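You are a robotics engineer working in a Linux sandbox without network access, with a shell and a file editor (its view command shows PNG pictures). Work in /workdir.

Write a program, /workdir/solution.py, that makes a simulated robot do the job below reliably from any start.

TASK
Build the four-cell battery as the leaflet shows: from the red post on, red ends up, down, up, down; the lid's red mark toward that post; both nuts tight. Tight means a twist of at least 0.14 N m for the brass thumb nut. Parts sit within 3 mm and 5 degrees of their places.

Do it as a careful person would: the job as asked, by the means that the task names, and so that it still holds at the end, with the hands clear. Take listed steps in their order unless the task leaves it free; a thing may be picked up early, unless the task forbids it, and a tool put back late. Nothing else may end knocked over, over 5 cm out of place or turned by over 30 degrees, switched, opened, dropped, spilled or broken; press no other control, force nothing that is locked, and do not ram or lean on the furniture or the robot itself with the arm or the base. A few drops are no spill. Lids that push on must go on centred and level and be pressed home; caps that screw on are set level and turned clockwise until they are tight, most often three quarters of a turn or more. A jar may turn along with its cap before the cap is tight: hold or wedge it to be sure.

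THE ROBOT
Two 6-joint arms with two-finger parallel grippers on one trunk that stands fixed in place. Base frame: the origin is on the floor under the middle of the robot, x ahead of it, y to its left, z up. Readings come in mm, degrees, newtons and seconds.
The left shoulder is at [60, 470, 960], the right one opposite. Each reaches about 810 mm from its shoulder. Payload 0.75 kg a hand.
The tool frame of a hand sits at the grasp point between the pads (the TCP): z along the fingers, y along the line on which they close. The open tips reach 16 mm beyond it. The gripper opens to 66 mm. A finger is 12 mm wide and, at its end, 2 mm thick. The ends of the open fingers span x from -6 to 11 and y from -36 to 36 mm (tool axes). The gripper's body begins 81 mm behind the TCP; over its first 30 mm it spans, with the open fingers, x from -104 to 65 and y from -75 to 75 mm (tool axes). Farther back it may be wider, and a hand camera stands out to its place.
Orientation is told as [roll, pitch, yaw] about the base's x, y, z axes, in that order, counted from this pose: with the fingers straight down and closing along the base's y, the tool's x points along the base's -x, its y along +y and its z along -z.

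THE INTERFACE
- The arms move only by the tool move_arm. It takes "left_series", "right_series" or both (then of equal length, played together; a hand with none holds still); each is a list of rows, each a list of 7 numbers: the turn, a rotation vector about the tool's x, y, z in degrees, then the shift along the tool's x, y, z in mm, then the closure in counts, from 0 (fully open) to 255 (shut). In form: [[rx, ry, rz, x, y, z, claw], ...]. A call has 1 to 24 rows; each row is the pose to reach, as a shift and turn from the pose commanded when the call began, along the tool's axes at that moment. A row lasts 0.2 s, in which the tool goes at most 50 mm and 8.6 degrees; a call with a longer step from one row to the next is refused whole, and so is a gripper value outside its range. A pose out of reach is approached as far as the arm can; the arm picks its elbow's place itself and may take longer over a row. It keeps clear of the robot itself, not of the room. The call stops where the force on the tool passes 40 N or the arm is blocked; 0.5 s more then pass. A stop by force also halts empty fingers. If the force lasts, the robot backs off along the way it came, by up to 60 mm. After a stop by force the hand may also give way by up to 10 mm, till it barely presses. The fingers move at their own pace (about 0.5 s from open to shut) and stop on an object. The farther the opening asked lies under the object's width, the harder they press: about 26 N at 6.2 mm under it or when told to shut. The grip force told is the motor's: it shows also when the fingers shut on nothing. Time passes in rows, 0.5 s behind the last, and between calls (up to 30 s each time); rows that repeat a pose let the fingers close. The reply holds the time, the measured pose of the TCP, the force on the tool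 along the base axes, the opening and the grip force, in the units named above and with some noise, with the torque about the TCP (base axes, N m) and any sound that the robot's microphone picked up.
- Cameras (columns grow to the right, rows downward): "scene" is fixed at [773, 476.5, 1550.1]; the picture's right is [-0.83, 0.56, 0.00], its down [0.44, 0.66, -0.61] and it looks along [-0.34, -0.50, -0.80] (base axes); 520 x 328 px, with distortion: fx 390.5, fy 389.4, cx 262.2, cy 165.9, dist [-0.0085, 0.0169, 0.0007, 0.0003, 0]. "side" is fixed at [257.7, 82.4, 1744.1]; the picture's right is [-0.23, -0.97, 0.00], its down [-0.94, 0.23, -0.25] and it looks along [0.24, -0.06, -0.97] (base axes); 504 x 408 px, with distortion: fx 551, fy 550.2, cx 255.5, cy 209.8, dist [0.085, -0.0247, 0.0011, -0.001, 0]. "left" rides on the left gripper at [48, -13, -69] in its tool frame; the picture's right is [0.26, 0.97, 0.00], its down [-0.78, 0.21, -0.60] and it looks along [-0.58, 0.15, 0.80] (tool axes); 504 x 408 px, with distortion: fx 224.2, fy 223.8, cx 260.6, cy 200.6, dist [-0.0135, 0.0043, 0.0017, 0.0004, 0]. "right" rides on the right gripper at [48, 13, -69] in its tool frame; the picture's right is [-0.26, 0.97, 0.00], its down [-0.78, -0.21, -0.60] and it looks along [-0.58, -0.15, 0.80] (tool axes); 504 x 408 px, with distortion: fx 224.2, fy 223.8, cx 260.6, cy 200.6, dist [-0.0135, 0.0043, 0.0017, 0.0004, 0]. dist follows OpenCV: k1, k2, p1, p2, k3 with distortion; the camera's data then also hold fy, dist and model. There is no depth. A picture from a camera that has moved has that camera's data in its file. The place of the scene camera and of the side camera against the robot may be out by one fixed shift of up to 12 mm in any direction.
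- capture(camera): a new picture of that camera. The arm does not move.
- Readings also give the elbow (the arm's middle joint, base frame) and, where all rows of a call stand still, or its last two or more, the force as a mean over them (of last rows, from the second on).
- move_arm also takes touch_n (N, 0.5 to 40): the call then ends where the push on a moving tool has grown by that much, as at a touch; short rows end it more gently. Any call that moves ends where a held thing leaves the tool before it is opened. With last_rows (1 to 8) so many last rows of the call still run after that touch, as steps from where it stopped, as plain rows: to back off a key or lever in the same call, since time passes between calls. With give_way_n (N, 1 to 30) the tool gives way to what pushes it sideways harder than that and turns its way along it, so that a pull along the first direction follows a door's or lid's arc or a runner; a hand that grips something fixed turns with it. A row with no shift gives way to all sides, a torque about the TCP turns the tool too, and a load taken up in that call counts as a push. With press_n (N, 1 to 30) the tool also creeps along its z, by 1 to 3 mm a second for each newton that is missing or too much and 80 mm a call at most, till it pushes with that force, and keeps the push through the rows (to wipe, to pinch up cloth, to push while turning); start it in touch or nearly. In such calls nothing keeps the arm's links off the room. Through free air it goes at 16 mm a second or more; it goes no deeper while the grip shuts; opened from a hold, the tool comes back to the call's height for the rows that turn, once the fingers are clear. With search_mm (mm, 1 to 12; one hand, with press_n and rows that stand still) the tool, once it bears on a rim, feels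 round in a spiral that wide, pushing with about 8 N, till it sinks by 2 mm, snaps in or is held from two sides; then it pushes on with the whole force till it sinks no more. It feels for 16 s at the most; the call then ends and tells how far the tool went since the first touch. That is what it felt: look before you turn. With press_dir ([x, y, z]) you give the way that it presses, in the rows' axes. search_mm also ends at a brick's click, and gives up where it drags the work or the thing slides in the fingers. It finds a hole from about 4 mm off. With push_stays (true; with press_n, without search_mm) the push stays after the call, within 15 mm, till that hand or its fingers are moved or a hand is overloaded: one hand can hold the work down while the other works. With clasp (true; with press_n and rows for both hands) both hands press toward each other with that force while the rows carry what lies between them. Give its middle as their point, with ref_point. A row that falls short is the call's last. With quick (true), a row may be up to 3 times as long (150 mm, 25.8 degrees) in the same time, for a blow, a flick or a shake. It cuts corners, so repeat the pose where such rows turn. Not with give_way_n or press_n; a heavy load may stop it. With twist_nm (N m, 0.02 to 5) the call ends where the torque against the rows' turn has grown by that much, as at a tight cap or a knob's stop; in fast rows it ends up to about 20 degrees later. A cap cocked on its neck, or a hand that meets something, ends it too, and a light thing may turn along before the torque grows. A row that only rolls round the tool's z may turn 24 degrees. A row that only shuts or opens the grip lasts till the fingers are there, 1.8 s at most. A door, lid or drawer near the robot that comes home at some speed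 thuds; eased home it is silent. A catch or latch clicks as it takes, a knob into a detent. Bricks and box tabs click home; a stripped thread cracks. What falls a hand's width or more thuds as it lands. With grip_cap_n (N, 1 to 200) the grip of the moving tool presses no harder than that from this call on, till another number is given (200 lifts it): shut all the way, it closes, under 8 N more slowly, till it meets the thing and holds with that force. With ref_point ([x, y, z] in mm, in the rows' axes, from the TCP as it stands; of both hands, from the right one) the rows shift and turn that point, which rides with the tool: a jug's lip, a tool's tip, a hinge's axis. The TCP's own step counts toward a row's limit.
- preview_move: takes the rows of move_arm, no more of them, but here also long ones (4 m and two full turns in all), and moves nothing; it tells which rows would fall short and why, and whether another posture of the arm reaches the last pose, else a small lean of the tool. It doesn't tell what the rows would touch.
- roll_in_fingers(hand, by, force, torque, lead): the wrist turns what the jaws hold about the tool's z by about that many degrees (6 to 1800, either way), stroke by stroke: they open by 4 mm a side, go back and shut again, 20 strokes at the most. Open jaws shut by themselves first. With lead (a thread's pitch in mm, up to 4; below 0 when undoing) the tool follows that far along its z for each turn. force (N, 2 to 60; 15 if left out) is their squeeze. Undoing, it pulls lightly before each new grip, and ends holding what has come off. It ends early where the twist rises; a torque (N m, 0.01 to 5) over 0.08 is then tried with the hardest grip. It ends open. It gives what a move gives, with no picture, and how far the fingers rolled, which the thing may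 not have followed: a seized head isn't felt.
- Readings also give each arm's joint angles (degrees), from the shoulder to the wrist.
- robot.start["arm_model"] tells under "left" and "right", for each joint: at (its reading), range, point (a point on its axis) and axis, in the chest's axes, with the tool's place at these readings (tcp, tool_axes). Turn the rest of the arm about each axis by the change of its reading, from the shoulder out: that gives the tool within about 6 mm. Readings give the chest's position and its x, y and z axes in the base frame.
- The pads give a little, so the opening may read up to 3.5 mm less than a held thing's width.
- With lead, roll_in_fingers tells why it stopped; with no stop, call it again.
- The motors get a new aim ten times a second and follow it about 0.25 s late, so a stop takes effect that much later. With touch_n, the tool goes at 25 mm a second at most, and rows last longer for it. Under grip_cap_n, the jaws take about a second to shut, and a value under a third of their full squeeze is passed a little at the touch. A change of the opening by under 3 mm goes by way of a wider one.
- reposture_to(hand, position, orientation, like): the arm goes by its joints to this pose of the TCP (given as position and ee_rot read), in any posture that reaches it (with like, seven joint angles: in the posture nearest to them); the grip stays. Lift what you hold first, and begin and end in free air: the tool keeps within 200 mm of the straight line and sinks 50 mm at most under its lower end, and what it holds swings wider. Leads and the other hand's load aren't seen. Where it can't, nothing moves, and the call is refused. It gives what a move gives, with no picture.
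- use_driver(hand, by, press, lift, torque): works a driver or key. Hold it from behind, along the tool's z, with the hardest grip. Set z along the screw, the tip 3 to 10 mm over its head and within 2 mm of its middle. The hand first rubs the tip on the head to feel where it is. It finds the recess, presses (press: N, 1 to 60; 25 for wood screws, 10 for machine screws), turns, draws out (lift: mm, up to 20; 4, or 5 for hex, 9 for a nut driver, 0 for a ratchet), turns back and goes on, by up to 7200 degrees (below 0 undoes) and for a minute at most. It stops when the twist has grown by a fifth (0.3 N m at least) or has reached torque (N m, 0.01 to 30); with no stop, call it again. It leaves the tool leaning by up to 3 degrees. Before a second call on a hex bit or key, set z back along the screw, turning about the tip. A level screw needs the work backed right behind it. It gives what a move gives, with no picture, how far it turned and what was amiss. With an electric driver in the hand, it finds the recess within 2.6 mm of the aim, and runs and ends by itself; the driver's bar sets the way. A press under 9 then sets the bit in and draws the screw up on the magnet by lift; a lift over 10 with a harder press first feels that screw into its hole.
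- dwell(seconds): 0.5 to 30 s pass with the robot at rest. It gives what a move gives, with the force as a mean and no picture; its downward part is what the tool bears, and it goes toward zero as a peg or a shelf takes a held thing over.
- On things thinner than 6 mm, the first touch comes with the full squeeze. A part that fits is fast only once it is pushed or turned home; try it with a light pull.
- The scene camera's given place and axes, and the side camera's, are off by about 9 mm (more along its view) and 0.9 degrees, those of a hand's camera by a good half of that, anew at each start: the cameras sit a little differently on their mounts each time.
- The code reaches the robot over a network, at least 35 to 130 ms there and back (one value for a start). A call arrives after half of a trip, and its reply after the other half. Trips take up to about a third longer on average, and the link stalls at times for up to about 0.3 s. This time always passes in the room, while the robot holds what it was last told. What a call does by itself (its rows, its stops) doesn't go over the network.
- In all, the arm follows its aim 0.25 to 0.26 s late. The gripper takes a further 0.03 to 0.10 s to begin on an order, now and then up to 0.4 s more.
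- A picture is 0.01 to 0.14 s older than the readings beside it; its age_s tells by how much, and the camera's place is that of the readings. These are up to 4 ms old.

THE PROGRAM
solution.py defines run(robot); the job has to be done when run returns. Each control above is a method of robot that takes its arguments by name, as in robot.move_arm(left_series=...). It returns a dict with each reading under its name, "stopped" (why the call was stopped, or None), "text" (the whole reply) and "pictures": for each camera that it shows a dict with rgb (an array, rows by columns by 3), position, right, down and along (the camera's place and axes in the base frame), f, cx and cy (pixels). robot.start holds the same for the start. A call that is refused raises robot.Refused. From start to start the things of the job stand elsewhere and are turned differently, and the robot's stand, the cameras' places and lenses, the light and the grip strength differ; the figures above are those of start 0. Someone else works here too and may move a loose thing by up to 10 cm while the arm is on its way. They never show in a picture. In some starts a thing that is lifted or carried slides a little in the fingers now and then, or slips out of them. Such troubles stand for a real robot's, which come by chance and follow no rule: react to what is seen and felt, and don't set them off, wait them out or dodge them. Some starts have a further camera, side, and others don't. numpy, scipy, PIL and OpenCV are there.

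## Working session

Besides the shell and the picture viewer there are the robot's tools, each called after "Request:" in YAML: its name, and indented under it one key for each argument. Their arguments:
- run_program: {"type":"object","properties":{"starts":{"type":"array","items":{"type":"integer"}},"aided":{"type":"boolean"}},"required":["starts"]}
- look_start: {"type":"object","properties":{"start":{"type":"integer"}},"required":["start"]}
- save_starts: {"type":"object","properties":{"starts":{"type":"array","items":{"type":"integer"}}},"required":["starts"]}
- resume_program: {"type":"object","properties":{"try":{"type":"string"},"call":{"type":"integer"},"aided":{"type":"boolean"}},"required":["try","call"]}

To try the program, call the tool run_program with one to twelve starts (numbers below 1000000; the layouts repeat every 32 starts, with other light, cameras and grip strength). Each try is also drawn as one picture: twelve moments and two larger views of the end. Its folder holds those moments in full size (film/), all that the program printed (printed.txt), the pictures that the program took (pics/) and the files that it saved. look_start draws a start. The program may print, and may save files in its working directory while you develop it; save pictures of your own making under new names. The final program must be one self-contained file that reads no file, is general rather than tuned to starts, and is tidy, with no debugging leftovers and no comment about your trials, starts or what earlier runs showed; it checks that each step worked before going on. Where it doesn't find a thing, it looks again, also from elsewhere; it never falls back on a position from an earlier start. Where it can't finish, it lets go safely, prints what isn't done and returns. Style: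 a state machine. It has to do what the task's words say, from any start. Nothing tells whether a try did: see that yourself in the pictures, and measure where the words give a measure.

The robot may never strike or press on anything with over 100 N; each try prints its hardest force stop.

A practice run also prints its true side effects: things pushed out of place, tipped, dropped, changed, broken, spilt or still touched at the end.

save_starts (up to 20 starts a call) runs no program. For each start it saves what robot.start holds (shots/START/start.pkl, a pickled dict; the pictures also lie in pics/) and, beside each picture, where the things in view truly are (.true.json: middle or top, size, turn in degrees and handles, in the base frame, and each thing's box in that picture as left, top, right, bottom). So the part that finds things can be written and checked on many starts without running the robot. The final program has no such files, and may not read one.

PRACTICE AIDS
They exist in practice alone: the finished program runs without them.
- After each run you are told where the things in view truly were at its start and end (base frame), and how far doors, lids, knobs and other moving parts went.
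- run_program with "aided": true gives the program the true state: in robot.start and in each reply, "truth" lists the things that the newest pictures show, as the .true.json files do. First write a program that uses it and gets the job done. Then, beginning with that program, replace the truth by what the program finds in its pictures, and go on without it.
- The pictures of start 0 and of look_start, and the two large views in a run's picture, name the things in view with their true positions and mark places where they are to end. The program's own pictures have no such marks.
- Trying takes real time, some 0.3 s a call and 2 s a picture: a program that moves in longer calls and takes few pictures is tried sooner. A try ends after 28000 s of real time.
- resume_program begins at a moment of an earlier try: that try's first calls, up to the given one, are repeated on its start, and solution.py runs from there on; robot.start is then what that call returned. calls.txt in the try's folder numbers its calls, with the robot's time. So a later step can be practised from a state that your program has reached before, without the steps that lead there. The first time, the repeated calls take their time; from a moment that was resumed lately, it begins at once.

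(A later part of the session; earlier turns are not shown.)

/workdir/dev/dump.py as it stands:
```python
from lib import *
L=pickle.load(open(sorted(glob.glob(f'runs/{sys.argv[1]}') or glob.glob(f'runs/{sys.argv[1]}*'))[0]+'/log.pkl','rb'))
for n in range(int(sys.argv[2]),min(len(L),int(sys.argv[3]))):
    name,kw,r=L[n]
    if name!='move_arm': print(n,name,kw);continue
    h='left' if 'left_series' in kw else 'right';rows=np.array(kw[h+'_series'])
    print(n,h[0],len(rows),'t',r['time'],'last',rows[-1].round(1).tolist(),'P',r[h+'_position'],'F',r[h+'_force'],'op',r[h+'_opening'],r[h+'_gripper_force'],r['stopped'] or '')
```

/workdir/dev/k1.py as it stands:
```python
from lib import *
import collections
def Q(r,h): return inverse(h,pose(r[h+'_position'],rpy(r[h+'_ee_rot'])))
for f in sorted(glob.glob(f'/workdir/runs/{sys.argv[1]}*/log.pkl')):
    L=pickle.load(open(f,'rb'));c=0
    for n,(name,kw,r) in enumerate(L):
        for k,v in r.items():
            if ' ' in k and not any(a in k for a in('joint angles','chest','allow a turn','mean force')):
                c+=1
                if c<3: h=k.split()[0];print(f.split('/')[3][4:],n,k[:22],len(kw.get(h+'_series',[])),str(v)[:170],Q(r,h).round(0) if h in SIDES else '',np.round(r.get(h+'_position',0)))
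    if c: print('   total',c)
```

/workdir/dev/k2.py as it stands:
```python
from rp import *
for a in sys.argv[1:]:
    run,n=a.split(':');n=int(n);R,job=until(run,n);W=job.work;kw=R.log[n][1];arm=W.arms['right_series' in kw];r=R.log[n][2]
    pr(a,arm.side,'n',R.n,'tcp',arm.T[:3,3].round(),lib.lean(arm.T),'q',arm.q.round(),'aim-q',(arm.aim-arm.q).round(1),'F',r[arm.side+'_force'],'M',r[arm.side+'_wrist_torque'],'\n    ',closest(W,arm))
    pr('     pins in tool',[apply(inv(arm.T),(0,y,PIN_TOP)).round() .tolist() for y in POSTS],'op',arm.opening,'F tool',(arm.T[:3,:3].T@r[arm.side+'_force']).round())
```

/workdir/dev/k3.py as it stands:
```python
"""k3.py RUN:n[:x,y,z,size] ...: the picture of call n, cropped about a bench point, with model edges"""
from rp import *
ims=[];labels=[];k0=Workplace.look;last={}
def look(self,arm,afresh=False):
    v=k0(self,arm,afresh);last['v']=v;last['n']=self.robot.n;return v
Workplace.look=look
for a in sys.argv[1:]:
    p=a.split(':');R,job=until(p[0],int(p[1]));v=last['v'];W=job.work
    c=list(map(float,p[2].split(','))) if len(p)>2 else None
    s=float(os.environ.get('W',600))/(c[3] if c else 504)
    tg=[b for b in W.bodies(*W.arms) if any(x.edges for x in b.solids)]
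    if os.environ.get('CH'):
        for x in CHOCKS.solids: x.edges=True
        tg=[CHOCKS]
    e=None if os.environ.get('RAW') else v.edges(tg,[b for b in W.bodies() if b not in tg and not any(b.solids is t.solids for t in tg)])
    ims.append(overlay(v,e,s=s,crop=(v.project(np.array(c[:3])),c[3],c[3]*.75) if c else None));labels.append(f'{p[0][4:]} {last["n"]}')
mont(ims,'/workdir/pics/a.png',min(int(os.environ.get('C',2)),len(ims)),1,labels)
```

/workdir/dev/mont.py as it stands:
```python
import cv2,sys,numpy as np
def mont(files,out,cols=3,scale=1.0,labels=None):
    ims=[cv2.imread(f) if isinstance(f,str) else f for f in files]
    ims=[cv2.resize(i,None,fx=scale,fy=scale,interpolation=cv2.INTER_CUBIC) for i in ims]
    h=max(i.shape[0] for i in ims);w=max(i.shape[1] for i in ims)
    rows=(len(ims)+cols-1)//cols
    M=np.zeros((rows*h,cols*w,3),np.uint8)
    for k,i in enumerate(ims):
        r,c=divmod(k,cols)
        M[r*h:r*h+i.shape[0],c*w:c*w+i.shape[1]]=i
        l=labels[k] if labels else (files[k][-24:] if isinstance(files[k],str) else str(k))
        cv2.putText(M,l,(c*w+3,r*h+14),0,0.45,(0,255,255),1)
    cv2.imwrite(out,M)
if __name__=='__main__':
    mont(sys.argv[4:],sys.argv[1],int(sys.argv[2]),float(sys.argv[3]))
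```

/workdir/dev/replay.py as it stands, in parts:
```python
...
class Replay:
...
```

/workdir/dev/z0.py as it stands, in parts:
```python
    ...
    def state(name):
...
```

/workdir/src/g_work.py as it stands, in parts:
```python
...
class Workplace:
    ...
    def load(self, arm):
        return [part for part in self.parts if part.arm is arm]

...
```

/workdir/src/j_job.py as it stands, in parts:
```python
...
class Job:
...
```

```bash
cd /workdir && python3 dev/dump.py 031_start16 728 748 | cut -c1-260; python3 - <<'E'
import pickle
L=pickle.load(open('/workdir/runs/031_start16/log.pkl','rb'))
for n in range(728,748):
    name,kw,r=L[n]
    if name=='move_arm': print(n,{k:v for k,v in kw.items() if 'series' not in k},r['right_wrist_torque'],r['right_joint angles'])
print([k for k in L[747][2]])
E
```

```text
728 r 2 t 1795.9 last [0.0, 0.0, 0.0, 0.0, 0.0, 0.0, 131.0] P [523.6, -51.7, 854.9] F [-3.5, -2.5, 0.0] op 32.2 0.0 
729 r 6 t 1797.7 last [-12.2, -0.3, -10.8, 3.2, -3.3, 4.2, 131.0] P [529.4, -51.9, 850.1] F [-2.1, -2.2, 3.7] op 32.1 0.2 
730 r 4 t 1799.1 last [-0.3, -0.1, 0.1, -1.7, 2.7, 0.9, 131.0] P [526.8, -51.1, 850.5] F [-1.7, -1.2, 1.0] op 32.2 0.3 
731 r 2 t 1800.4 last [-0.0, 0.0, 0.0, -0.0, 0.0, 0.0, 255.0] P [526.9, -50.9, 850.7] F [0.8, -0.2, 2.1] op 20.8 25.3 
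732 r 12 t 1803.4 last [24.6, -0.3, 22.9, -8.6, 2.9, -5.4, 255.0] P [522.6, -49.2, 856.1] F [3.5, -0.1, 1.0] op 20.2 23.9 
733 r 2 t 1804.5 last [0.0, -0.0, 0.0, 0.0, 0.0, -0.0, 131.0] P [522.7, -48.8, 856.3] F [4.6, 2.4, -0.7] op 32.2 0.1 
734 r 8 t 1806.7 last [-24.3, 0.3, -23.2, 5.6, -5.8, 5.2, 131.0] P [527.7, -51.5, 850.4] F [2.2, 0.6, -0.6] op 32.2 0.0 
735 r 4 t 1808.0 last [0.0, -0.1, 0.0, -1.4, 1.0, 0.6, 131.0] P [526.5, -49.8, 850.4] F [7.8, 4.8, 0.6] op 32.1 0.0 
736 r 4 t 1809.4 last [0.2, 0.0, 0.3, 0.7, -0.8, -1.5, 131.0] P [526.0, -50.0, 851.7] F [-1.5, 0.2, -1.7] op 32.2 0.0 
737 r 4 t 1810.7 last [0.1, -0.0, -0.1, 0.0, -0.4, -0.4, 131.0] P [526.7, -50.3, 850.4] F [5.8, 3.4, 0.3] op 32.2 0.0 
738 r 2 t 1812.0 last [-0.0, 0.0, 0.0, 0.0, 0.0, 0.0, 255.0] P [527.2, -50.6, 850.6] F [-0.7, -1.0, 0.4] op 20.2 26.1 
739 r 13 t 1813.0 last [28.0, -0.7, 26.5, -10.8, 4.3, -5.4, 255.0] P [525.8, -50.9, 851.6] F [-6.3, -3.5, 0.0] op 20.2 26.0 stopped in row 3 (right hand): the torque grew by the amount asked; the commanded pose is now the measured one
740 r 2 t 1814.2 last [0.0, 0.0, 0.0, -0.0, 0.0, 0.0, 131.0] P [526.2, -50.1, 854.7] F [-6.2, -4.1, 0.9] op 32.2 0.1 
741 r 4 t 1815.5 last [-1.8, -0.2, -0.7, 2.4, -1.2, 1.4, 131.0] P [527.8, -49.7, 850.2] F [-1.6, -1.5, 2.3] op 32.1 0.1 
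742 r 4 t 1816.9 last [0.2, 0.2, 0.3, -0.1, 0.8, -1.0, 131.0] P [527.2, -50.1, 850.2] F [4.0, 4.1, 0.7] op 32.1 0.1 
743 r 2 t 1818.2 last [0.0, -0.0, -0.0, -0.0, 0.0, 0.0, 255.0] P [528.4, -51.1, 851.1] F [6.5, 3.6, 2.9] op 20.2 25.3 
744 r 12 t 1821.2 last [24.4, -0.5, 22.6, -9.8, 4.2, -6.9, 255.0] P [521.2, -48.8, 856.1] F [5.0, 4.9, -0.8] op 20.8 27.7 
745 r 2 t 1822.1 last [0.0, 0.0, -0.0, 0.0, 0.0, 0.0, 131.0] P [521.3, -49.3, 856.1] F [2.7, 1.9, -2.7] op 31.8 0.0 
746 r 8 t 1824.2 last [-24.2, 0.3, -22.9, 6.2, -5.6, 7.1, 131.0] P [526.7, -51.8, 848.3] F [-4.3, -2.4, -1.2] op 32.7 3.4 
747 r 4 t 1825.6 last [0.3, -0.1, -0.4, -3.6, -0.8, -1.5, 131.0] P [527.3, -49.9, 851.8] F [-1.1, 0.0, 0.4] op 31.8 0.1 stopped in row 4 (right hand): the held thing left the tool; the commanded pose is now the measured one
728 {} [0.05, 0.0, -0.05] [32.8, 45.4, 0.0, 69.2, 45.4, 44.7, -81.9]
729 {} [0.08, -0.11, -0.07] [30.3, 55.4, 0.0, 50.4, 43.4, 64.6, -88.1]
730 {} [0.09, -0.09, -0.04] [30.5, 55.2, 0.0, 50.9, 43.7, 64.6, -88.2]
731 {'grip_cap_n': 27.0} [0.13, -0.11, -0.07] [30.5, 55.0, 0.0, 51.1, 43.7, 64.3, -88.5]
732 {} [0.1, 0.25, 0.19] [36.5, 40.5, 0.0, 79.1, 43.7, 27.5, -67.2]
733 {} [-0.02, 0.15, 0.07] [36.6, 40.5, 0.0, 79.1, 43.6, 27.2, -67.0]
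734 {} [0.02, 0.13, 0.05] [30.4, 55.4, 0.0, 50.3, 43.2, 64.9, -87.9]
735 {} [-0.07, 0.05, 0.11] [30.6, 55.3, 0.0, 50.5, 43.4, 64.6, -88.2]
736 {} [0.03, -0.13, -0.11] [30.7, 55.0, 0.0, 50.8, 43.2, 64.7, -87.9]
737 {} [-0.13, 0.04, 0.06] [30.6, 55.0, 0.0, 51.1, 43.4, 64.2, -88.5]
738 {'grip_cap_n': 27.0} [0.17, -0.11, -0.15] [30.6, 54.9, 0.0, 51.2, 43.5, 64.1, -88.3]
739 {'twist_nm': 0.17} [0.07, -0.15, -0.22] [30.9, 53.2, 0.0, 54.3, 43.5, 61.4, -88.0]
740 {} [-0.01, -0.13, -0.11] [30.8, 53.4, 0.0, 53.5, 43.5, 62.1, -88.2]
741 {} [0.1, -0.13, -0.1] [30.5, 55.8, 0.0, 49.7, 43.5, 65.1, -88.3]
742 {} [0.04, 0.02, -0.05] [30.5, 55.5, 0.0, 50.1, 43.3, 65.0, -87.9]
743 {'grip_cap_n': 27.0} [-0.02, 0.1, 0.1] [30.4, 55.5, 0.0, 50.1, 43.4, 65.0, -88.1]
744 {} [-0.11, 0.16, 0.24] [36.3, 40.4, 0.0, 79.6, 45.7, 27.4, -70.0]
745 {} [0.05, -0.07, -0.1] [36.3, 40.3, 0.0, 79.6, 45.4, 27.4, -69.3]
746 {} [0.11, -0.14, -0.13] [30.5, 55.3, 0.0, 50.9, 43.4, 64.5, -88.0]
747 {} [-0.07, -0.11, -0.05] [30.6, 55.3, 0.0, 50.3, 43.2, 64.8, -88.3]
['stopped', 'time', 'left_position', 'left_ee_rot', 'left_force', 'left_wrist_torque', 'left_opening', 'left_gripper_force', 'left_joint angles', 'left_elbow', 'right_position', 'right_ee_rot', 'right_force', 'right_wrist_torque', 'right_opening', 'right_gripper_force', 'right_joint angles', 'right_elbow', "right joints allow a turn about the tool's z of", 'chest position', 'chest axes', 'stopped in row 4 (right hand)', 'truth', 'pictures']
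```

```bash
cd /workdir && cut -c1-600 runs/031_start16/out.txt | head -60 | tail -32
```

```text
#inspect c164 t446 cell 3 L169:0.00 -> c[14 240 10]t90y-90m1.67 
#take c169 t465  pick left 20@-90 q49 L172:0.97 f0.82/1.2mm1d L176:0.95 f0.77/0.4mm0d L183:0.92 f0.79/0.4mm2d 
#carry c183 t508  
#set_in c183 t508  L187:0.30 f0.65/0.3mm1d R188:0.73 f0.69/0.2mm0d L190:0.74 f0.77/0.9mm0d R191:0.72 f0.54/1.2mm2d 
  LOWER [-1.0 -1.1 14.1 0.4 0.0 -0.2] 69@90 left q61 8 [0.2 -0.5 10.2] 4 [0.2 0.1 6.3] 1 [0.2 0.1 3.1] -1 [0.3 0.3 2.3]
  L201:0.62 fNO R202:0.73 f0.64/1.3mm2d sit [0.9 0.8 0.4 1.4 -1.9 0.0] 
#book c202 t543  holder [-0.7 0.5 0.0]
#inspect c202 t543 cell 4 L207:0.64 -> c[-43 239 8]t90y-90m1.87 
#take c207 t563  pick left 0@86 q84 L210:0.68 f0.60/1.3mm1d L212:0.71 f0.74/0.3mm0d L216:0.74 f0.73/2.3mm2d 
#carry c216 t602  L219:0.70 f0.79/2.6mm4d R223:0.78 f0.77/0.8mm1d R225:0.64 f0.73/0.1mm0d R234:0.43 f0.64/1.1mm2d 
#carry c234 t635  
#set_in c234 t635  R239:0.68 f0.69/0.2mm0d L240:0.87 f0.66/1.6mm1d R246:0.64 f0.58/1.2mm0d L247:0.91 f0.71/1.7mm1d 
  LOWER [-0.4 -0.3 13.8 -0.1 0.2 -0.1] 33@-98 right q52 8 [-0.0 0.0 8.5] 2 [-0.4 -0.3 3.5] 1 [-0.3 -0.1 2.0]
  R256:0.68 f0.94/1.7mm1d L257:0.88 f0.77/1.8mm1d sit [-0.7 0.1 -0.5 0.0 0.1 -0.0] 
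#book c257 t678  holder [-0.7 0.5 0.1]
#inspect c257 t678 spacer R262:0.79 -> s[-68 -248 4]t0y143m1.67 
#take c262 t696  pick right 50@-127 q134 R266:0.99 f0.98/1.1mm0d R270:0.69 f0.98/1.8mm0d R274:0.90 f0.95/0.7mm0d 
#carry c274 t720  
#set_in c274 t720  R278:0.69 f0.90/0.2mm0d L279:0.78 f0.99/0.6mm0d R283:0.76 f0.88/0.7mm0d L284:0.75 f0.94/0.7mm0d 
  LOWER [-0.1 -0.5 37.9 -0.3 0.1 0.1] 49@-89 right q63 32 [0.5 0.0 32.8] 27 [0.2 -0.4 27.6] 22 [0.4 -0.4 21.7] 16 [0.4 -0.4 14.8] 9 [0.2 -0.4 9.6] 4 [0.5 -0.4 4.7] 1 [0.9 -0.4 1.6]
  R297:0.74 f0.89/1.1mm1d L298:0.80 f0.91/0.8mm1d sit [-0.2 -0.2 0.1 0.1 -0.3 0.0] 
#book c298 t761  holder [-0.9 0.7 0.1]
#inspect c298 t761 lid R303:0.78 -> l[25 -184 0]t0y0m1.76 
#take c303 t781  pick right 50@-90 q74 R306:0.95 f0.80/1.3mm0d R308:1.00 f0.73/0.2mm0d R312:0.72 f0.67/1.2mm1d 
#carry c312 t798  
#set_in c312 t798  R316:0.00 f0.63/0.0mm0d L317:0.82 f0.80/0.9mm0d R320:0.00 f0.61/0.9mm0d L321:0.83 f0.76/0.3mm0d 
  LOWER [0.8 -0.4 32.4 -0.2 -0.2 0.1] 49@-90 right q50 26 [0.5 -0.7 25.8] 20 [0.6 -0.8 21.6] 16 [1.0 -0.4 18.2] 12 [0.9 -1.0 13.0] 7 [0.7 -1.1 8.7] 3 [0.7 -0.9 3.1] 1 [0.7 -1.1 0.8]
  R334:0.21 f0.65/1.1mm0d L335:0.60 f0.80/0.4mm0d sit [-0.3 -0.7 0.5 0.2 -0.1 -0.0] 
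#book c335 t837  holder [-0.8 1.0 0.0]
#inspect c335 t837 nut on the red post L339:0.58 L342:0.88 -> n[-58 36 11]t90y121m1.65 
#take c342 t867  pick left 30@121 q83 L345:0.78 f0.96/0.8mm0d L347:0.78 f0.96/0.2mm0d L353:0.65 f0.94/0.8mm1d 
#carry c353 t895  
```

```bash
cd /workdir && export OMP_NUM_THREADS=1; cp -r src /tmp/src031; grep -n -B1 -A3 "c136" runs/031_start12/out.txt | cut -c1-300; grep -B2 -A3 "c107" runs/031_start21/out.txt | cut -c1-300; python3 dev/dump.py 031_start12 126 138 | cut -c1-200; cd dev; python3 k2.py 031_start12:132 031_start12:135 031_start21:106
```

```text
18-#take c126 t367  pick left 30@91 q86 L129:1.00 f0.82/2.1mm1d L131:0.00 f0.84/3.0mm0d 
19:!!c136 take: the left arm is held up
20-
21:#recover c136 t401  
22-#inspect c141 t416 cell 2 L144:0.84 -> c[-44 134 10]t90y-89m1.76 
23-#take c144 t429  pick left 30@91 q84 L147:0.15 f0.65/6.0mm1d L150:0.09 f0.58/0.6mm0d L158:0.19 f0.77/1.9mm1d 
24-#carry c158 t468  
#inspect c94 t285 cell 2 L97:0.77 -> c[-44 134 10]t90y-90m1.63 
#take c97 t297  pick left 30@90 q85 L100:1.00 f0.85/2.4mm1d L102:0.00 f0.87/3.1mm0d 
!!c107 take: the left arm is held up

#recover c107 t331  
#inspect c112 t346 cell 2 L115:0.86 -> c[-44 134 10]t90y-89m1.80 
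#take c115 t355  pick left 30@91 q86 L119:0.00 f0.86/4.1mm1d L125:0.00 f0.87/0.4mm0d 
!!c130 take: the left arm is held up
126 capture {'camera': 'left'}
127 l 2 t 383.9 last [-0.0, -0.0, 0.0, 0.0, 0.0, 0.0, 128.0] P [474.1, 177.4, 844.7] F [3.0, -1.1, -0.7] op 32.8 0.1 
128 l 23 t 389.6 last [-7.6, 19.6, -92.0, -6.3, 19.3, 33.7, 128.0] P [490.7, 179.2, 811.9] F [-0.1, 0.7, 0.2] op 32.8 0.1 
129 capture {'camera': 'left'}
130 l 9 t 392.2 last [-0.4, -1.3, 0.8, -1.1, 0.9, 23.8, 128.0] P [489.4, 172.2, 786.6] F [-2.0, 0.8, -1.2] op 32.8 0.0 
131 capture {'camera': 'left'}
132 l 8 t 394.5 last [0.2, 0.2, 0.1, 0.5, 0.2, 20.9, 128.0] P [493.2, 163.6, 773.7] F [-1.6, 5.0, 5.2] op 33.1 0.3 
133 l 5 t 396.3 last [-0.6, -0.2, -0.4, -2.4, 4.2, 3.3, 128.0] P [493.4, 163.1, 773.4] F [-0.4, 1.4, 4.7] op 32.8 0.0 
134 l 5 t 397.9 last [-0.4, -0.3, 0.0, -2.1, 3.0, 2.2, 128.0] P [493.5, 162.7, 773.2] F [2.4, 0.1, 9.1] op 32.8 0.0 
135 l 5 t 399.5 last [-0.3, -0.3, 0.3, -1.6, 2.1, 1.6, 128.0] P [493.2, 162.7, 773.2] F [5.5, -2.5, 8.6] op 32.4 0.1 
136 l 5 t 401.2 last [-0.3, -0.2, 0.2, -1.2, 1.8, 1.4, 128.0] P [492.7, 163.0, 773.5] F [6.1, -2.5, 7.0] op 32.0 0.1 
137 l 10 t 403.8 last [0.4, 0.1, -1.4, -0.8, -4.0, -29.9, 128.0] P [486.1, 174.8, 787.3] F [3.3, -1.0, -1.6] op 32.8 0.0 
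031_start12:132 left n 133 tcp [-42. 157.  21.] 29@91 q [-26.  43.  86. -37.  45. -86.] aim-q [-0.4 -0.1  0.4 -0.2 -0.5  0.1] F [-1.6, 5.0, 5.2] M [0.24, 0.3, -0.22] 
     [(1.8, 'hand0', 'cell[-47. 137.   8.]:0'), (3.5, 'hand0', 'chocks:1'), (6.3, 'hand0', 'board:0'), (6.4, 'hand1', 'chocks:1')]
     pins in tool [[120.0, -43.0, -18.0], [227.0, -43.0, 41.0]] op 33.1 F tool [-2.  2. -7.]
031_start12:135 left n 136 tcp [-42. 157.  21.] 29@91 q [-26.  43.  86. -38.  44. -87.] aim-q [-0.7  0.2  1.3  0.9 -0.3  0.4] F [5.5, -2.5, 8.6] M [-0.01, 0.1, 0.05] 
     [(1.5, 'hand0', 'cell[-47. 137.   8.]:0'), (3.9, 'hand0', 'chocks:1'), (6.0, 'hand0', 'board:0'), (6.2, 'hand1', 'board:0')]
     pins in tool [[120.0, -41.0, -18.0], [227.0, -39.0, 42.0]] op 32.4 F tool [ 6. -5. -6.]
031_start21:106 left n 107 tcp [-42. 159.  21.] 30@92 q [-24.  43.  87. -43.  44. -88.] aim-q [-1.   0.4  0.8  0.7 -0.7  0.2] F [0.4, 3.0, 9.5] M [-0.03, 0.16, 0.03] 
     [(2.3, 'hand0', 'cell[-46. 138.   9.]:0'), (3.5, 'hand0', 'chocks:1'), (4.7, 'hand7', 'tx:0'), (6.3, 'hand1', 'chocks:1')]
     pins in tool [[123.0, -40.0, -15.0], [229.0, -37.0, 46.0]] op 33.3 F tool [  2.  -0. -10.]
```

```bash
cd /workdir && python3 dev/k1.py 03 | cut -c1-250 | head -40; sed -n '/c158/,$p' runs/031_start31/out.txt | cut -c1-330 | sed -n '1,8p;28,60p'
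```

```text
start0 513 stopped in row 7 (left 0 the torque grew by the amount asked; the commanded pose is now the measured one  0
start0 524 stopped in row 2 (left 0 the torque grew by the amount asked; the commanded pose is now the measured one  0
   total 12
start11 495 stopped in row 11 (lef 0 the torque grew by the amount asked; the commanded pose is now the measured one  0
start11 510 stopped in row 3 (left 0 the torque grew by the amount asked; the commanded pose is now the measured one  0
   total 13
start16 429 stopped in row 4 (left 0 the held thing left the tool; the commanded pose is now the measured one  0
start16 480 stopped in row 4 (left 0 the held thing left the tool; the commanded pose is now the measured one  0
   total 22
start20 316 the right wrist leant  0   0
start20 317 right hand out of reac 4 row 1 (row 1: the arm would meet the robot's body; short by 13.0 mm and 0.0 degrees) [ 73.  43. 106. -85.  66. -30.] [ 357. -113.  802.]
   total 17
start22 191 left hand out of reach 16 row 8 (row 8: the arm would meet the robot's body; short by 13.0 mm and 4.0 degrees) [-81.  38.  97.  94.  66.  45.] [322.  -4. 902.]
   total 1
start28 275 left hand out of reach 24 row 14 (row 14: the arm would meet the robot's body; short by 7.0 mm and 6.0 degrees) [-74.  24. 119.  75.  63.  27.] [326. 157. 867.]
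   total 1
start30 296 right hand out of reac 13 row 3 (row 3: the arm would meet the robot's body; short by 8.0 mm and 0.0 degrees) [ 81.  40.  95. -71.  61.  13.] [301. -24. 828.]
start30 297 right hand out of reac 12 row 4 (row 4: the arm would meet the robot's body; short by 13.0 mm and 5.0 degrees) [ 84.  57.  62. -66.  89.  -2.] [297.  17. 858.]
   total 11
start31 158 stopped in row 1 (righ 0 the held thing left the tool; the commanded pose is now the measured one  0
start31 408 stopped in row 12 (rig 0 the held thing left the tool; the commanded pose is now the measured one  0
   total 2
start8 25 left hand out of reach 10 row 4 (row 4: the arm would meet the robot's body; short by 6.0 mm and 2.0 degrees) [-70.  25. 125. 104.  44.  42.] [335. 110. 840.]
start8 29 left hand out of reach 11 row 7 (row 7: the arm would meet the robot's body; short by 5.0 mm and 2.0 degrees) [-77.  23. 118.  79.  54.  70.] [305. 106. 867.]
   total 3
!!c158 carry: the right arm was stopped: stopped in row 1 (right hand): the held thing left the tool; the commanded pose is now the measured one

#recover c158 t509  
#survey c161 t516  L163:0.93 R168:0.80 R170:0.93 c[15 241 10]t90y-90m1.75 s[-45 -185 4]t0y0m1.74 c[-44 240 10]t90y-90m1.70 l[25 -184 0]t0y0m1.64 c[-51 38 10]t90y-88m1.61 n[-100 184 0]t0y-77m1.54 n[-119 144 -3]t9y74m1.52 
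#inspect c170 t550 cell 2 R172:0.80 -> c[-51 38 10]t90y-90m1.71 
#take c172 t566  pick right 12@127 q40 R175:0.83 f0.96/0.2mm0d R180:0.84 f0.88/0.1mm0d R185:0.82 f0.87/3.1mm3d 
#carry c185 t605  R187:0.48 f0.69/0.4mm3d L191:0.86 f0.59/1.2mm1d L193:0.84 f0.68/0.4mm0d L201:0.73 f0.59/0.7mm2d 
#carry c201 t636  L205:0.71 f0.73/0.5mm1d R209:0.77 f0.70/0.3mm1d R212:0.67 f0.78/0.6mm0d R220:0.62 f0.60/1.2mm1d 
  R348:0.73 f0.95/1.4mm1d L349:0.79 fNO sit [-0.1 -0.7 1.2 1.4 0.4 0.0] 
#book c349 t949  holder [-0.4 -0.7 0.3]
#inspect c349 t949 spacer R353:0.75 -> s[-45 -185 4]t0y0m1.74 
#take c353 t962  pick right 10@90 q90 R356:0.54 f0.96/0.2mm0d R359:0.57 f0.95/0.1mm0d R364:0.57 f0.73/0.4mm1d 
#carry c364 t986  
#set_in c364 t986  R369:0.83 f0.60/0.1mm0d L370:0.83 f0.77/0.2mm1d R374:0.79 f0.53/0.1mm0d L375:0.83 f0.70/0.3mm1d 
  LOWER [-0.7 -0.3 40.6 -0.1 0.3 -0.1] 10@-83 right q51 35 [1.0 0.3 32.1] 26 [1.1 0.5 26.8] 21 [1.0 0.8 20.2] 14 [1.0 0.5 14.9] 9 [1.1 0.6 10.1] 4 [1.0 0.5 4.1] 1 [1.0 0.5 1.2]
  R389:0.75 f0.70/0.5mm1d L390:0.84 f0.66/0.1mm1d sit [0.5 0.1 0.1 0.2 -0.9 0.0] 
#book c390 t1034  holder [-0.2 -0.2 0.4]
#inspect c390 t1034 lid R396:0.50 -> l[25 -185 0]t0y0m1.64 
#take c396 t1057  pick right 10@-90 q76 R399:0.73 f0.74/0.3mm0d R401:0.69 f0.71/0.1mm0d R407:0.53 f0.68/0.8mm0d 
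#carry c407 t1077  
#set_in c407 t1077  
!!c408 set_in: the right arm was stopped: stopped in row 12 (right hand): the held thing left the tool; the commanded pose is now the measured one

#recover c408 t1081  
#survey c410 t1085  L413:0.76 R419:0.69 l[34 -159 0]t0y-1m1.44 n[-100 184 0]t0y-77m1.54 n[-119 144 -3]t9y74m1.52 
#inspect c419 t1114 lid R421:0.75 -> l[33 -160 0]t0y0m1.72 
#take c421 t1122  pick right 20@-90 q74 R425:0.51 f0.80/0.3mm0d R429:0.47 f0.77/0.2mm0d R433:1.00 fNO 
#carry c433 t1146  
#set_in c433 t1146  R437:0.00 fNO L438:0.64 fNO 
!!c438 set_in: the lid is not in the hand as it should be

#recover c438 t1161  
#inspect c444 t1180 lid R447:0.69 
!!c447 -> l[19 -2 119]t1y0m1.72 inspect: the lid is not where it was seen

#recover c447 t1188  
#survey c448 t1194  L450:0.44 R454:0.81 R456:0.89 R458:0.87 R460:0.82 R462:0.83 L466:0.68 
!!c466 n[-119 144 -3]t9y74m1.52 n[-98 182 0]t0y-124m1.11 survey: no loose lid is to be seen

#recover c466 t1252  
#survey c467 t1257  L470:0.73 R475:0.87 L479:0.86 R483:0.98 L488:0.75 R492:0.75 L496:0.73 
```

```bash
cd /workdir/dev && export OMP_NUM_THREADS=1; grep -A1 "inspect.*cell" ../runs/031_start16/out.txt | cut -c1-200; CH=1 W=640 python3 k3.py 031_start12:144:-45,159,3,70 031_start12:129:-45,159,3,150 031_start16:207:15,216,3,90 031_start16:207:15,159,3,90
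```

```text
#inspect c33 t119 cell 1 L38:0.70 L41:0.80 -> n[42 -7 9]t0y-96m1.65 
#take c41 t158  pick left 50@173 q49 L44:0.86 f0.95/1.6mm1d L49:0.79 f0.73/0.2mm0d L57:0.86 f0.62/2.2mm1d 
--
#inspect c67 t225 cell 1 L70:0.53 -> c[15 135 10]t90y-89m1.69 
#take c70 t236  pick left 10@91 q55 L73:0.84 f0.77/0.5mm1d L77:0.83 f0.73/0.4mm0d L81:0.93 f0.67/0.7mm1d 
--
#inspect c116 t331 cell 2 L119:0.83 -> c[-45 135 10]t90y-90m1.65 
#take c119 t342  pick left 30@90 q87 L122:0.65 f0.70/0.9mm0d L125:0.61 f0.67/0.1mm0d L129:0.45 f0.73/2.1mm1d 
--
#inspect c164 t446 cell 3 L169:0.00 -> c[14 240 10]t90y-90m1.67 
#take c169 t465  pick left 20@-90 q49 L172:0.97 f0.82/1.2mm1d L176:0.95 f0.77/0.4mm0d L183:0.92 f0.79/0.4mm2d 
--
#inspect c202 t543 cell 4 L207:0.64 -> c[-43 239 8]t90y-90m1.87 
#take c207 t563  pick left 0@86 q84 L210:0.68 f0.60/1.3mm1d L212:0.71 f0.74/0.3mm0d L216:0.74 f0.73/2.3mm2d 
```

View /workdir/pics/a.png

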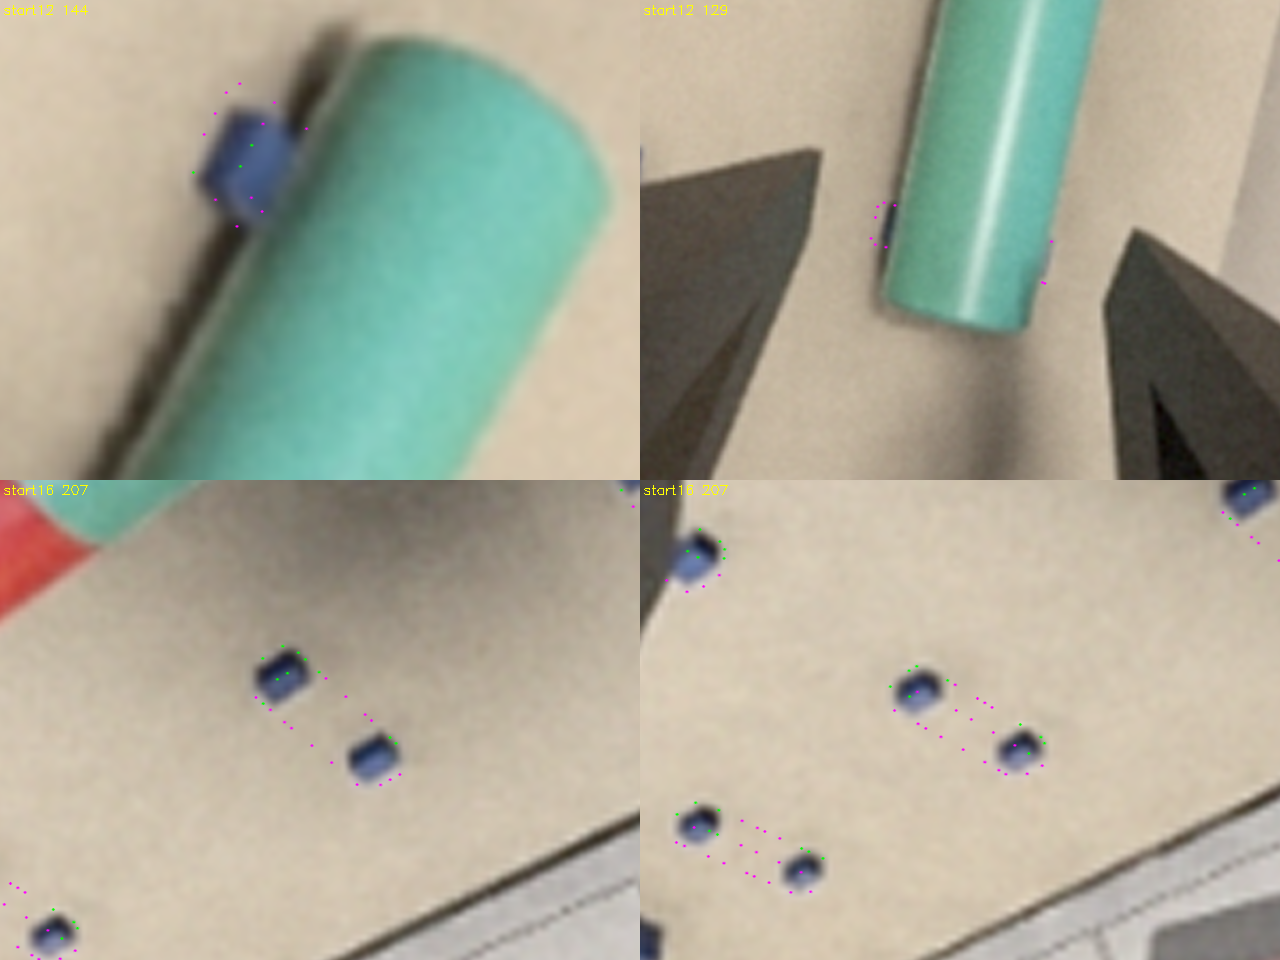

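```bash
cd /workdir/dev && export OMP_NUM_THREADS=1; W=620 python3 k3.py 031_start12:129 031_start12:131 031_start12:147 031_start12:150; python3 - <<'E'
from lib import *
for s in (12,21,16):
    L=pickle.load(open(f'/workdir/runs/031_start{s}/log.pkl','rb'))
    T=L[0][2]['truth'];H=np.array([t for t in T if t['name']=='cell holder'][0]['centre']);H[2]=758.8
    print(s,H,[(t['name'],(np.array(t['centre'])-H).round().tolist(),t.get('size')) for t in T if 'cell' not in t['name'] and 'nut' not in t['name'] and 'spacer' not in t['name'] and 'lid' not in t['name']])
E
```

```text
12 [535.   10.  758.8] [('roll stick', [10.0, 392.0, 57.0], None), ('cream pack board', [-10.0, 0.0, -1.0], [580.0, 150.0, 17.0]), ('transmitter power button', [10.0, 440.0, 33.0], None), ('radio transmitter', [33.0, 440.0, 12.0], [180.0, 215.0, 42.0]), ('throttle stick', [-2.0, 488.0, 54.0], None), ('arming switch', [65.0, 508.0, 47.0], None)]
21 [535.   10.  758.8] [('roll stick', [10.0, 392.0, 57.0], None), ('cream pack board', [-10.0, 0.0, -1.0], [580.0, 150.0, 17.0]), ('transmitter power button', [10.0, 440.0, 33.0], None), ('radio transmitter', [33.0, 440.0, 12.0], [180.0, 215.0, 42.0]), ('throttle stick', [-2.0, 488.0, 54.0], None)]
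16 [535.   10.  758.8] [('cream pack board', [-10.0, 0.0, -1.0], [580.0, 150.0, 17.0]), ('roll stick', [10.0, 392.0, 57.0], None), ('transmitter power button', [10.0, 440.0, 33.0], None)]
```

View /workdir/pics/a.png

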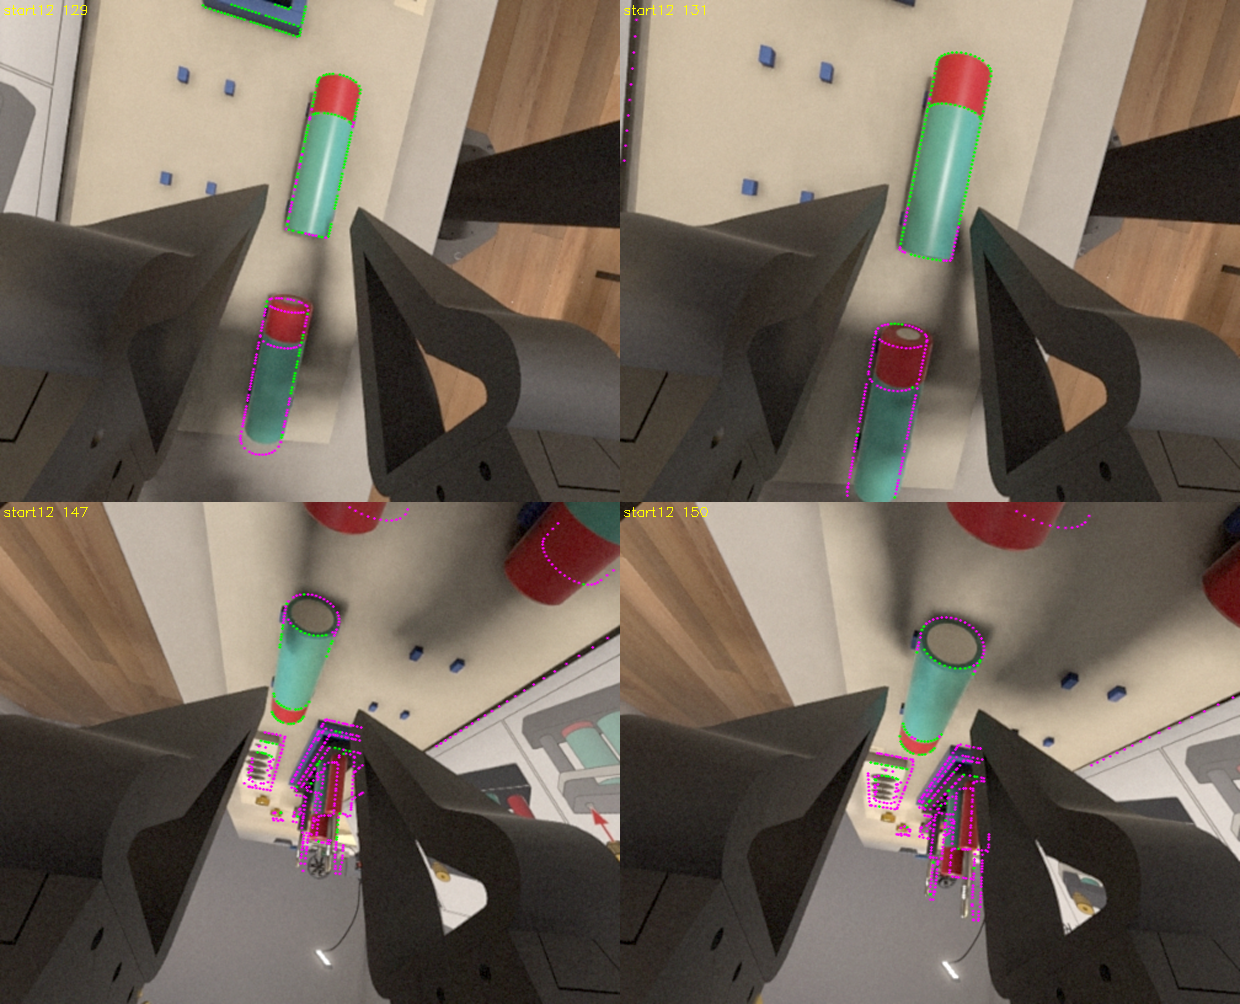

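```bash
cd /workdir; head -18 runs/031_start12/out.txt | cut -c1-260; echo; head -17 runs/031_start21/out.txt | cut -c1-260
```

```text
#find_bench c0 t0  
#calibrate c3 t6  L5:0.70 L8:0.88 L12:0.80 R16:0.78 R20:0.75 R23:0.85 (cpu 29) 
#survey c25 t87  L28:0.78 R33:0.72 R36:0.83 R38:0.98 R40:0.78 (cpu 29) c[16 241 10]t90y-89m1.65 c[-44 136 10]t90y-90m1.62 c[-44 241 10]t90y-89m1.62 l[26 -186 -0]t2y-1m1.59 c[16 135 10]t90y-89m1.50 s[-93 -51 -5]t7y167m1.41 n[-18 -282 9]t0y50m1.58 n[-18 -153 9]t
#inspect c40 t151 cell 1 R42:0.83 -> s[-94 -63 3]t12y167m1.41 
#take c42 t166  pick right 49@-113 q103 R46:0.84 f0.97/0.2mm0d R49:0.81 f0.97/0.1mm0d R55:0.83 f0.93/1.4mm1d 
#carry c55 t200  
#regrasp c55 t200  R57:0.62 f0.87/0.2mm0d 
#inspect c66 t224 cell 1 L70:0.57 -> c[16 133 10]t90y-90m1.68 
#take c70 t242  pick left 30@90 q62 L73:0.48 f0.69/3.4mm1d L79:0.43 f0.64/0.4mm0d L88:0.33 f0.71/1.2mm0d 
#carry c88 t287  L91:0.11 f0.56/0.2mm0d R94:0.69 f0.76/4.5mm3d R96:0.61 f0.74/1.5mm1d R105:0.71 f0.73/2.1mm1d 
#carry c105 t319  
#set_in c105 t319  R109:0.51 f0.69/0.1mm1d L110:0.53 f0.71/6.0mm4d R112:0.63 f0.74/0.8mm1d L113:0.54 f0.95/0.8mm1d 
  LOWER [1.2 0.4 17.9 0.0 -0.3 0.1] 50@-114 right q59 12 [0.1 0.8 13.7] 8 [-0.3 0.6 8.1] 2 [-0.2 0.1 2.4]
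  R122:0.64 f0.78/0.4mm1d L123:0.59 f0.85/0.5mm1d sit [-0.2 0.3 -0.0 0.5 0.5 -0.0] 
#book c123 t350  holder [0.1 -0.1 -0.1]
#inspect c123 t350 cell 2 L126:0.78 -> c[-44 133 10]t90y-89m1.62 
#take c126 t367  pick left 30@91 q86 L129:1.00 f0.82/2.1mm1d L131:0.00 f0.84/3.0mm0d 


#find_bench c0 t0  
#calibrate c3 t6  L5:0.66 L8:0.87 L12:0.82 R16:0.81 R20:0.79 R23:0.79 (cpu 28) 
#survey c25 t86  L28:0.82 R33:0.83 R36:0.82 R39:0.68 R42:0.70 R44:0.78 (cpu 35) c[14 135 10]t90y-90m1.70 s[-23 -270 4]t0y1m1.66 c[-44 241 10]t90y-90m1.64 c[-44 136 10]t90y-89m1.62 c[16 241 10]t90y-89m1.59 l[-86 -257 -6]t6y-175m1.52 n[52 -277 9]t0y101m1.62 n[-1
#inspect c44 t166 cell 1 L47:0.63 -> c[16 134 10]t90y-90m1.72 
#take c47 t180  pick left 15@90 q54 L50:0.44 f0.71/3.2mm1d L53:0.48 f0.72/0.9mm0d L61:0.60 f0.60/0.5mm0d 
#carry c61 t220  L63:0.65 f0.64/1.3mm3d R67:0.63 f0.51/1.0mm1d R69:0.65 f0.43/0.3mm0d R77:0.69 f0.68/1.3mm3d 
#carry c77 t251  
#set_in c77 t251  R81:0.69 f0.70/0.3mm1d L82:0.50 f0.66/0.9mm0d R84:0.62 f0.67/0.4mm0d L85:0.50 f0.71/0.3mm0d 
  LOWER [0.8 0.8 16.2 0.1 -0.1 0.2] 43@-127 right q51 10 [-0.3 -0.1 9.3] 3 [-1.4 -1.1 0.4]
  R93:0.66 f0.69/1.1mm1d L94:0.46 f0.98/0.3mm0d sit [-0.9 -0.1 0.4 0.2 1.2 0.0] 
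#book c94 t285  holder [0.2 -0.6 0.2]
#inspect c94 t285 cell 2 L97:0.77 -> c[-44 134 10]t90y-90m1.63 
#take c97 t297  pick left 30@90 q85 L100:1.00 f0.85/2.4mm1d L102:0.00 f0.87/3.1mm0d 
!!c107 take: the left arm is held up

#recover c107 t331  
```

```bash
cd /workdir/dev && export OMP_NUM_THREADS=1; cat replay.py; cat > c1.py <<'E'
"""c1.py RUN n: collect every look of a run (side, q, view, bodies, state before and after) -> /tmp/looks_RUN.pkl"""
from rp import *
run,n=sys.argv[1],int(sys.argv[2]);out=[];k0=Workplace.look
def look(self,arm,afresh=False):
    before=self.calibration.state.copy();v=k0(self,arm,afresh)
    out.append(dict(n=self.robot.n,side=arm.side,q=arm.q,T=v.T.copy(),share=v.share,before=before,after=self.calibration.state.copy(),op=[a.opening for a in self.arms],tools=[a.T for a in self.arms],holder=self.holder.T.copy(),parts=[(p.kind.name,p.T.copy(),bool(p.arm)) for p in self.parts],pic=dict(rgb=v.rgb.astype(np.uint8),f=v.focal[0],fy=v.focal[1],cx=v.centre[0],cy=v.centre[1],dist=v.dist,right=v.told[:3,0],down=v.told[:3,1],along=v.told[:3,2],position=v.told[:3,3])));return v
Workplace.look=look
R=Replay(run);R.log=R.log[:n+1];lib.print=lambda *a,**k:None
try: Job(R).run()
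except End: pass
pickle.dump(out,open(f'/tmp/looks_{run}.pkl','wb'));pr(run,len(out),R.n)
E
(timeout 560 python3 c1.py 031_start12 260 &  timeout 560 python3 c1.py 031_start16 340; wait)
```

```text
from lib import *
class End(BaseException): pass
class Replay:
    class Refused(Exception): pass
    def __init__(s,run,strict=False):
        s.dir=sorted(glob.glob(f'/workdir/runs/{run}') or glob.glob(f'/workdir/runs/{run}*'))[0];s.log=pickle.load(open(s.dir+'/log.pkl','rb'));s.n=0;s.strict=strict
        s.files={c:sorted(glob.glob(f'{s.dir}/pics/*_{c}.png')) for c in('left','right','scene','side')};s.used={c:0 for c in s.files}
        s.start=s.fill(s.log[0][2])
    def fill(s,r):
        for c,p in (r.get('pictures') or {}).items():
            s.file=s.files[c][s.used[c]];p['rgb']=cv2.imread(s.file)[...,::-1].copy();s.used[c]+=1
        return r
    def __getattr__(s,name):
        def call(**kw):
            s.n+=1
            if s.n>=len(s.log) or s.log[s.n][0]!=name: raise End()
            return s.fill(s.log[s.n][2])
        return call
031_start16 20 88
031_start12 58 261
```

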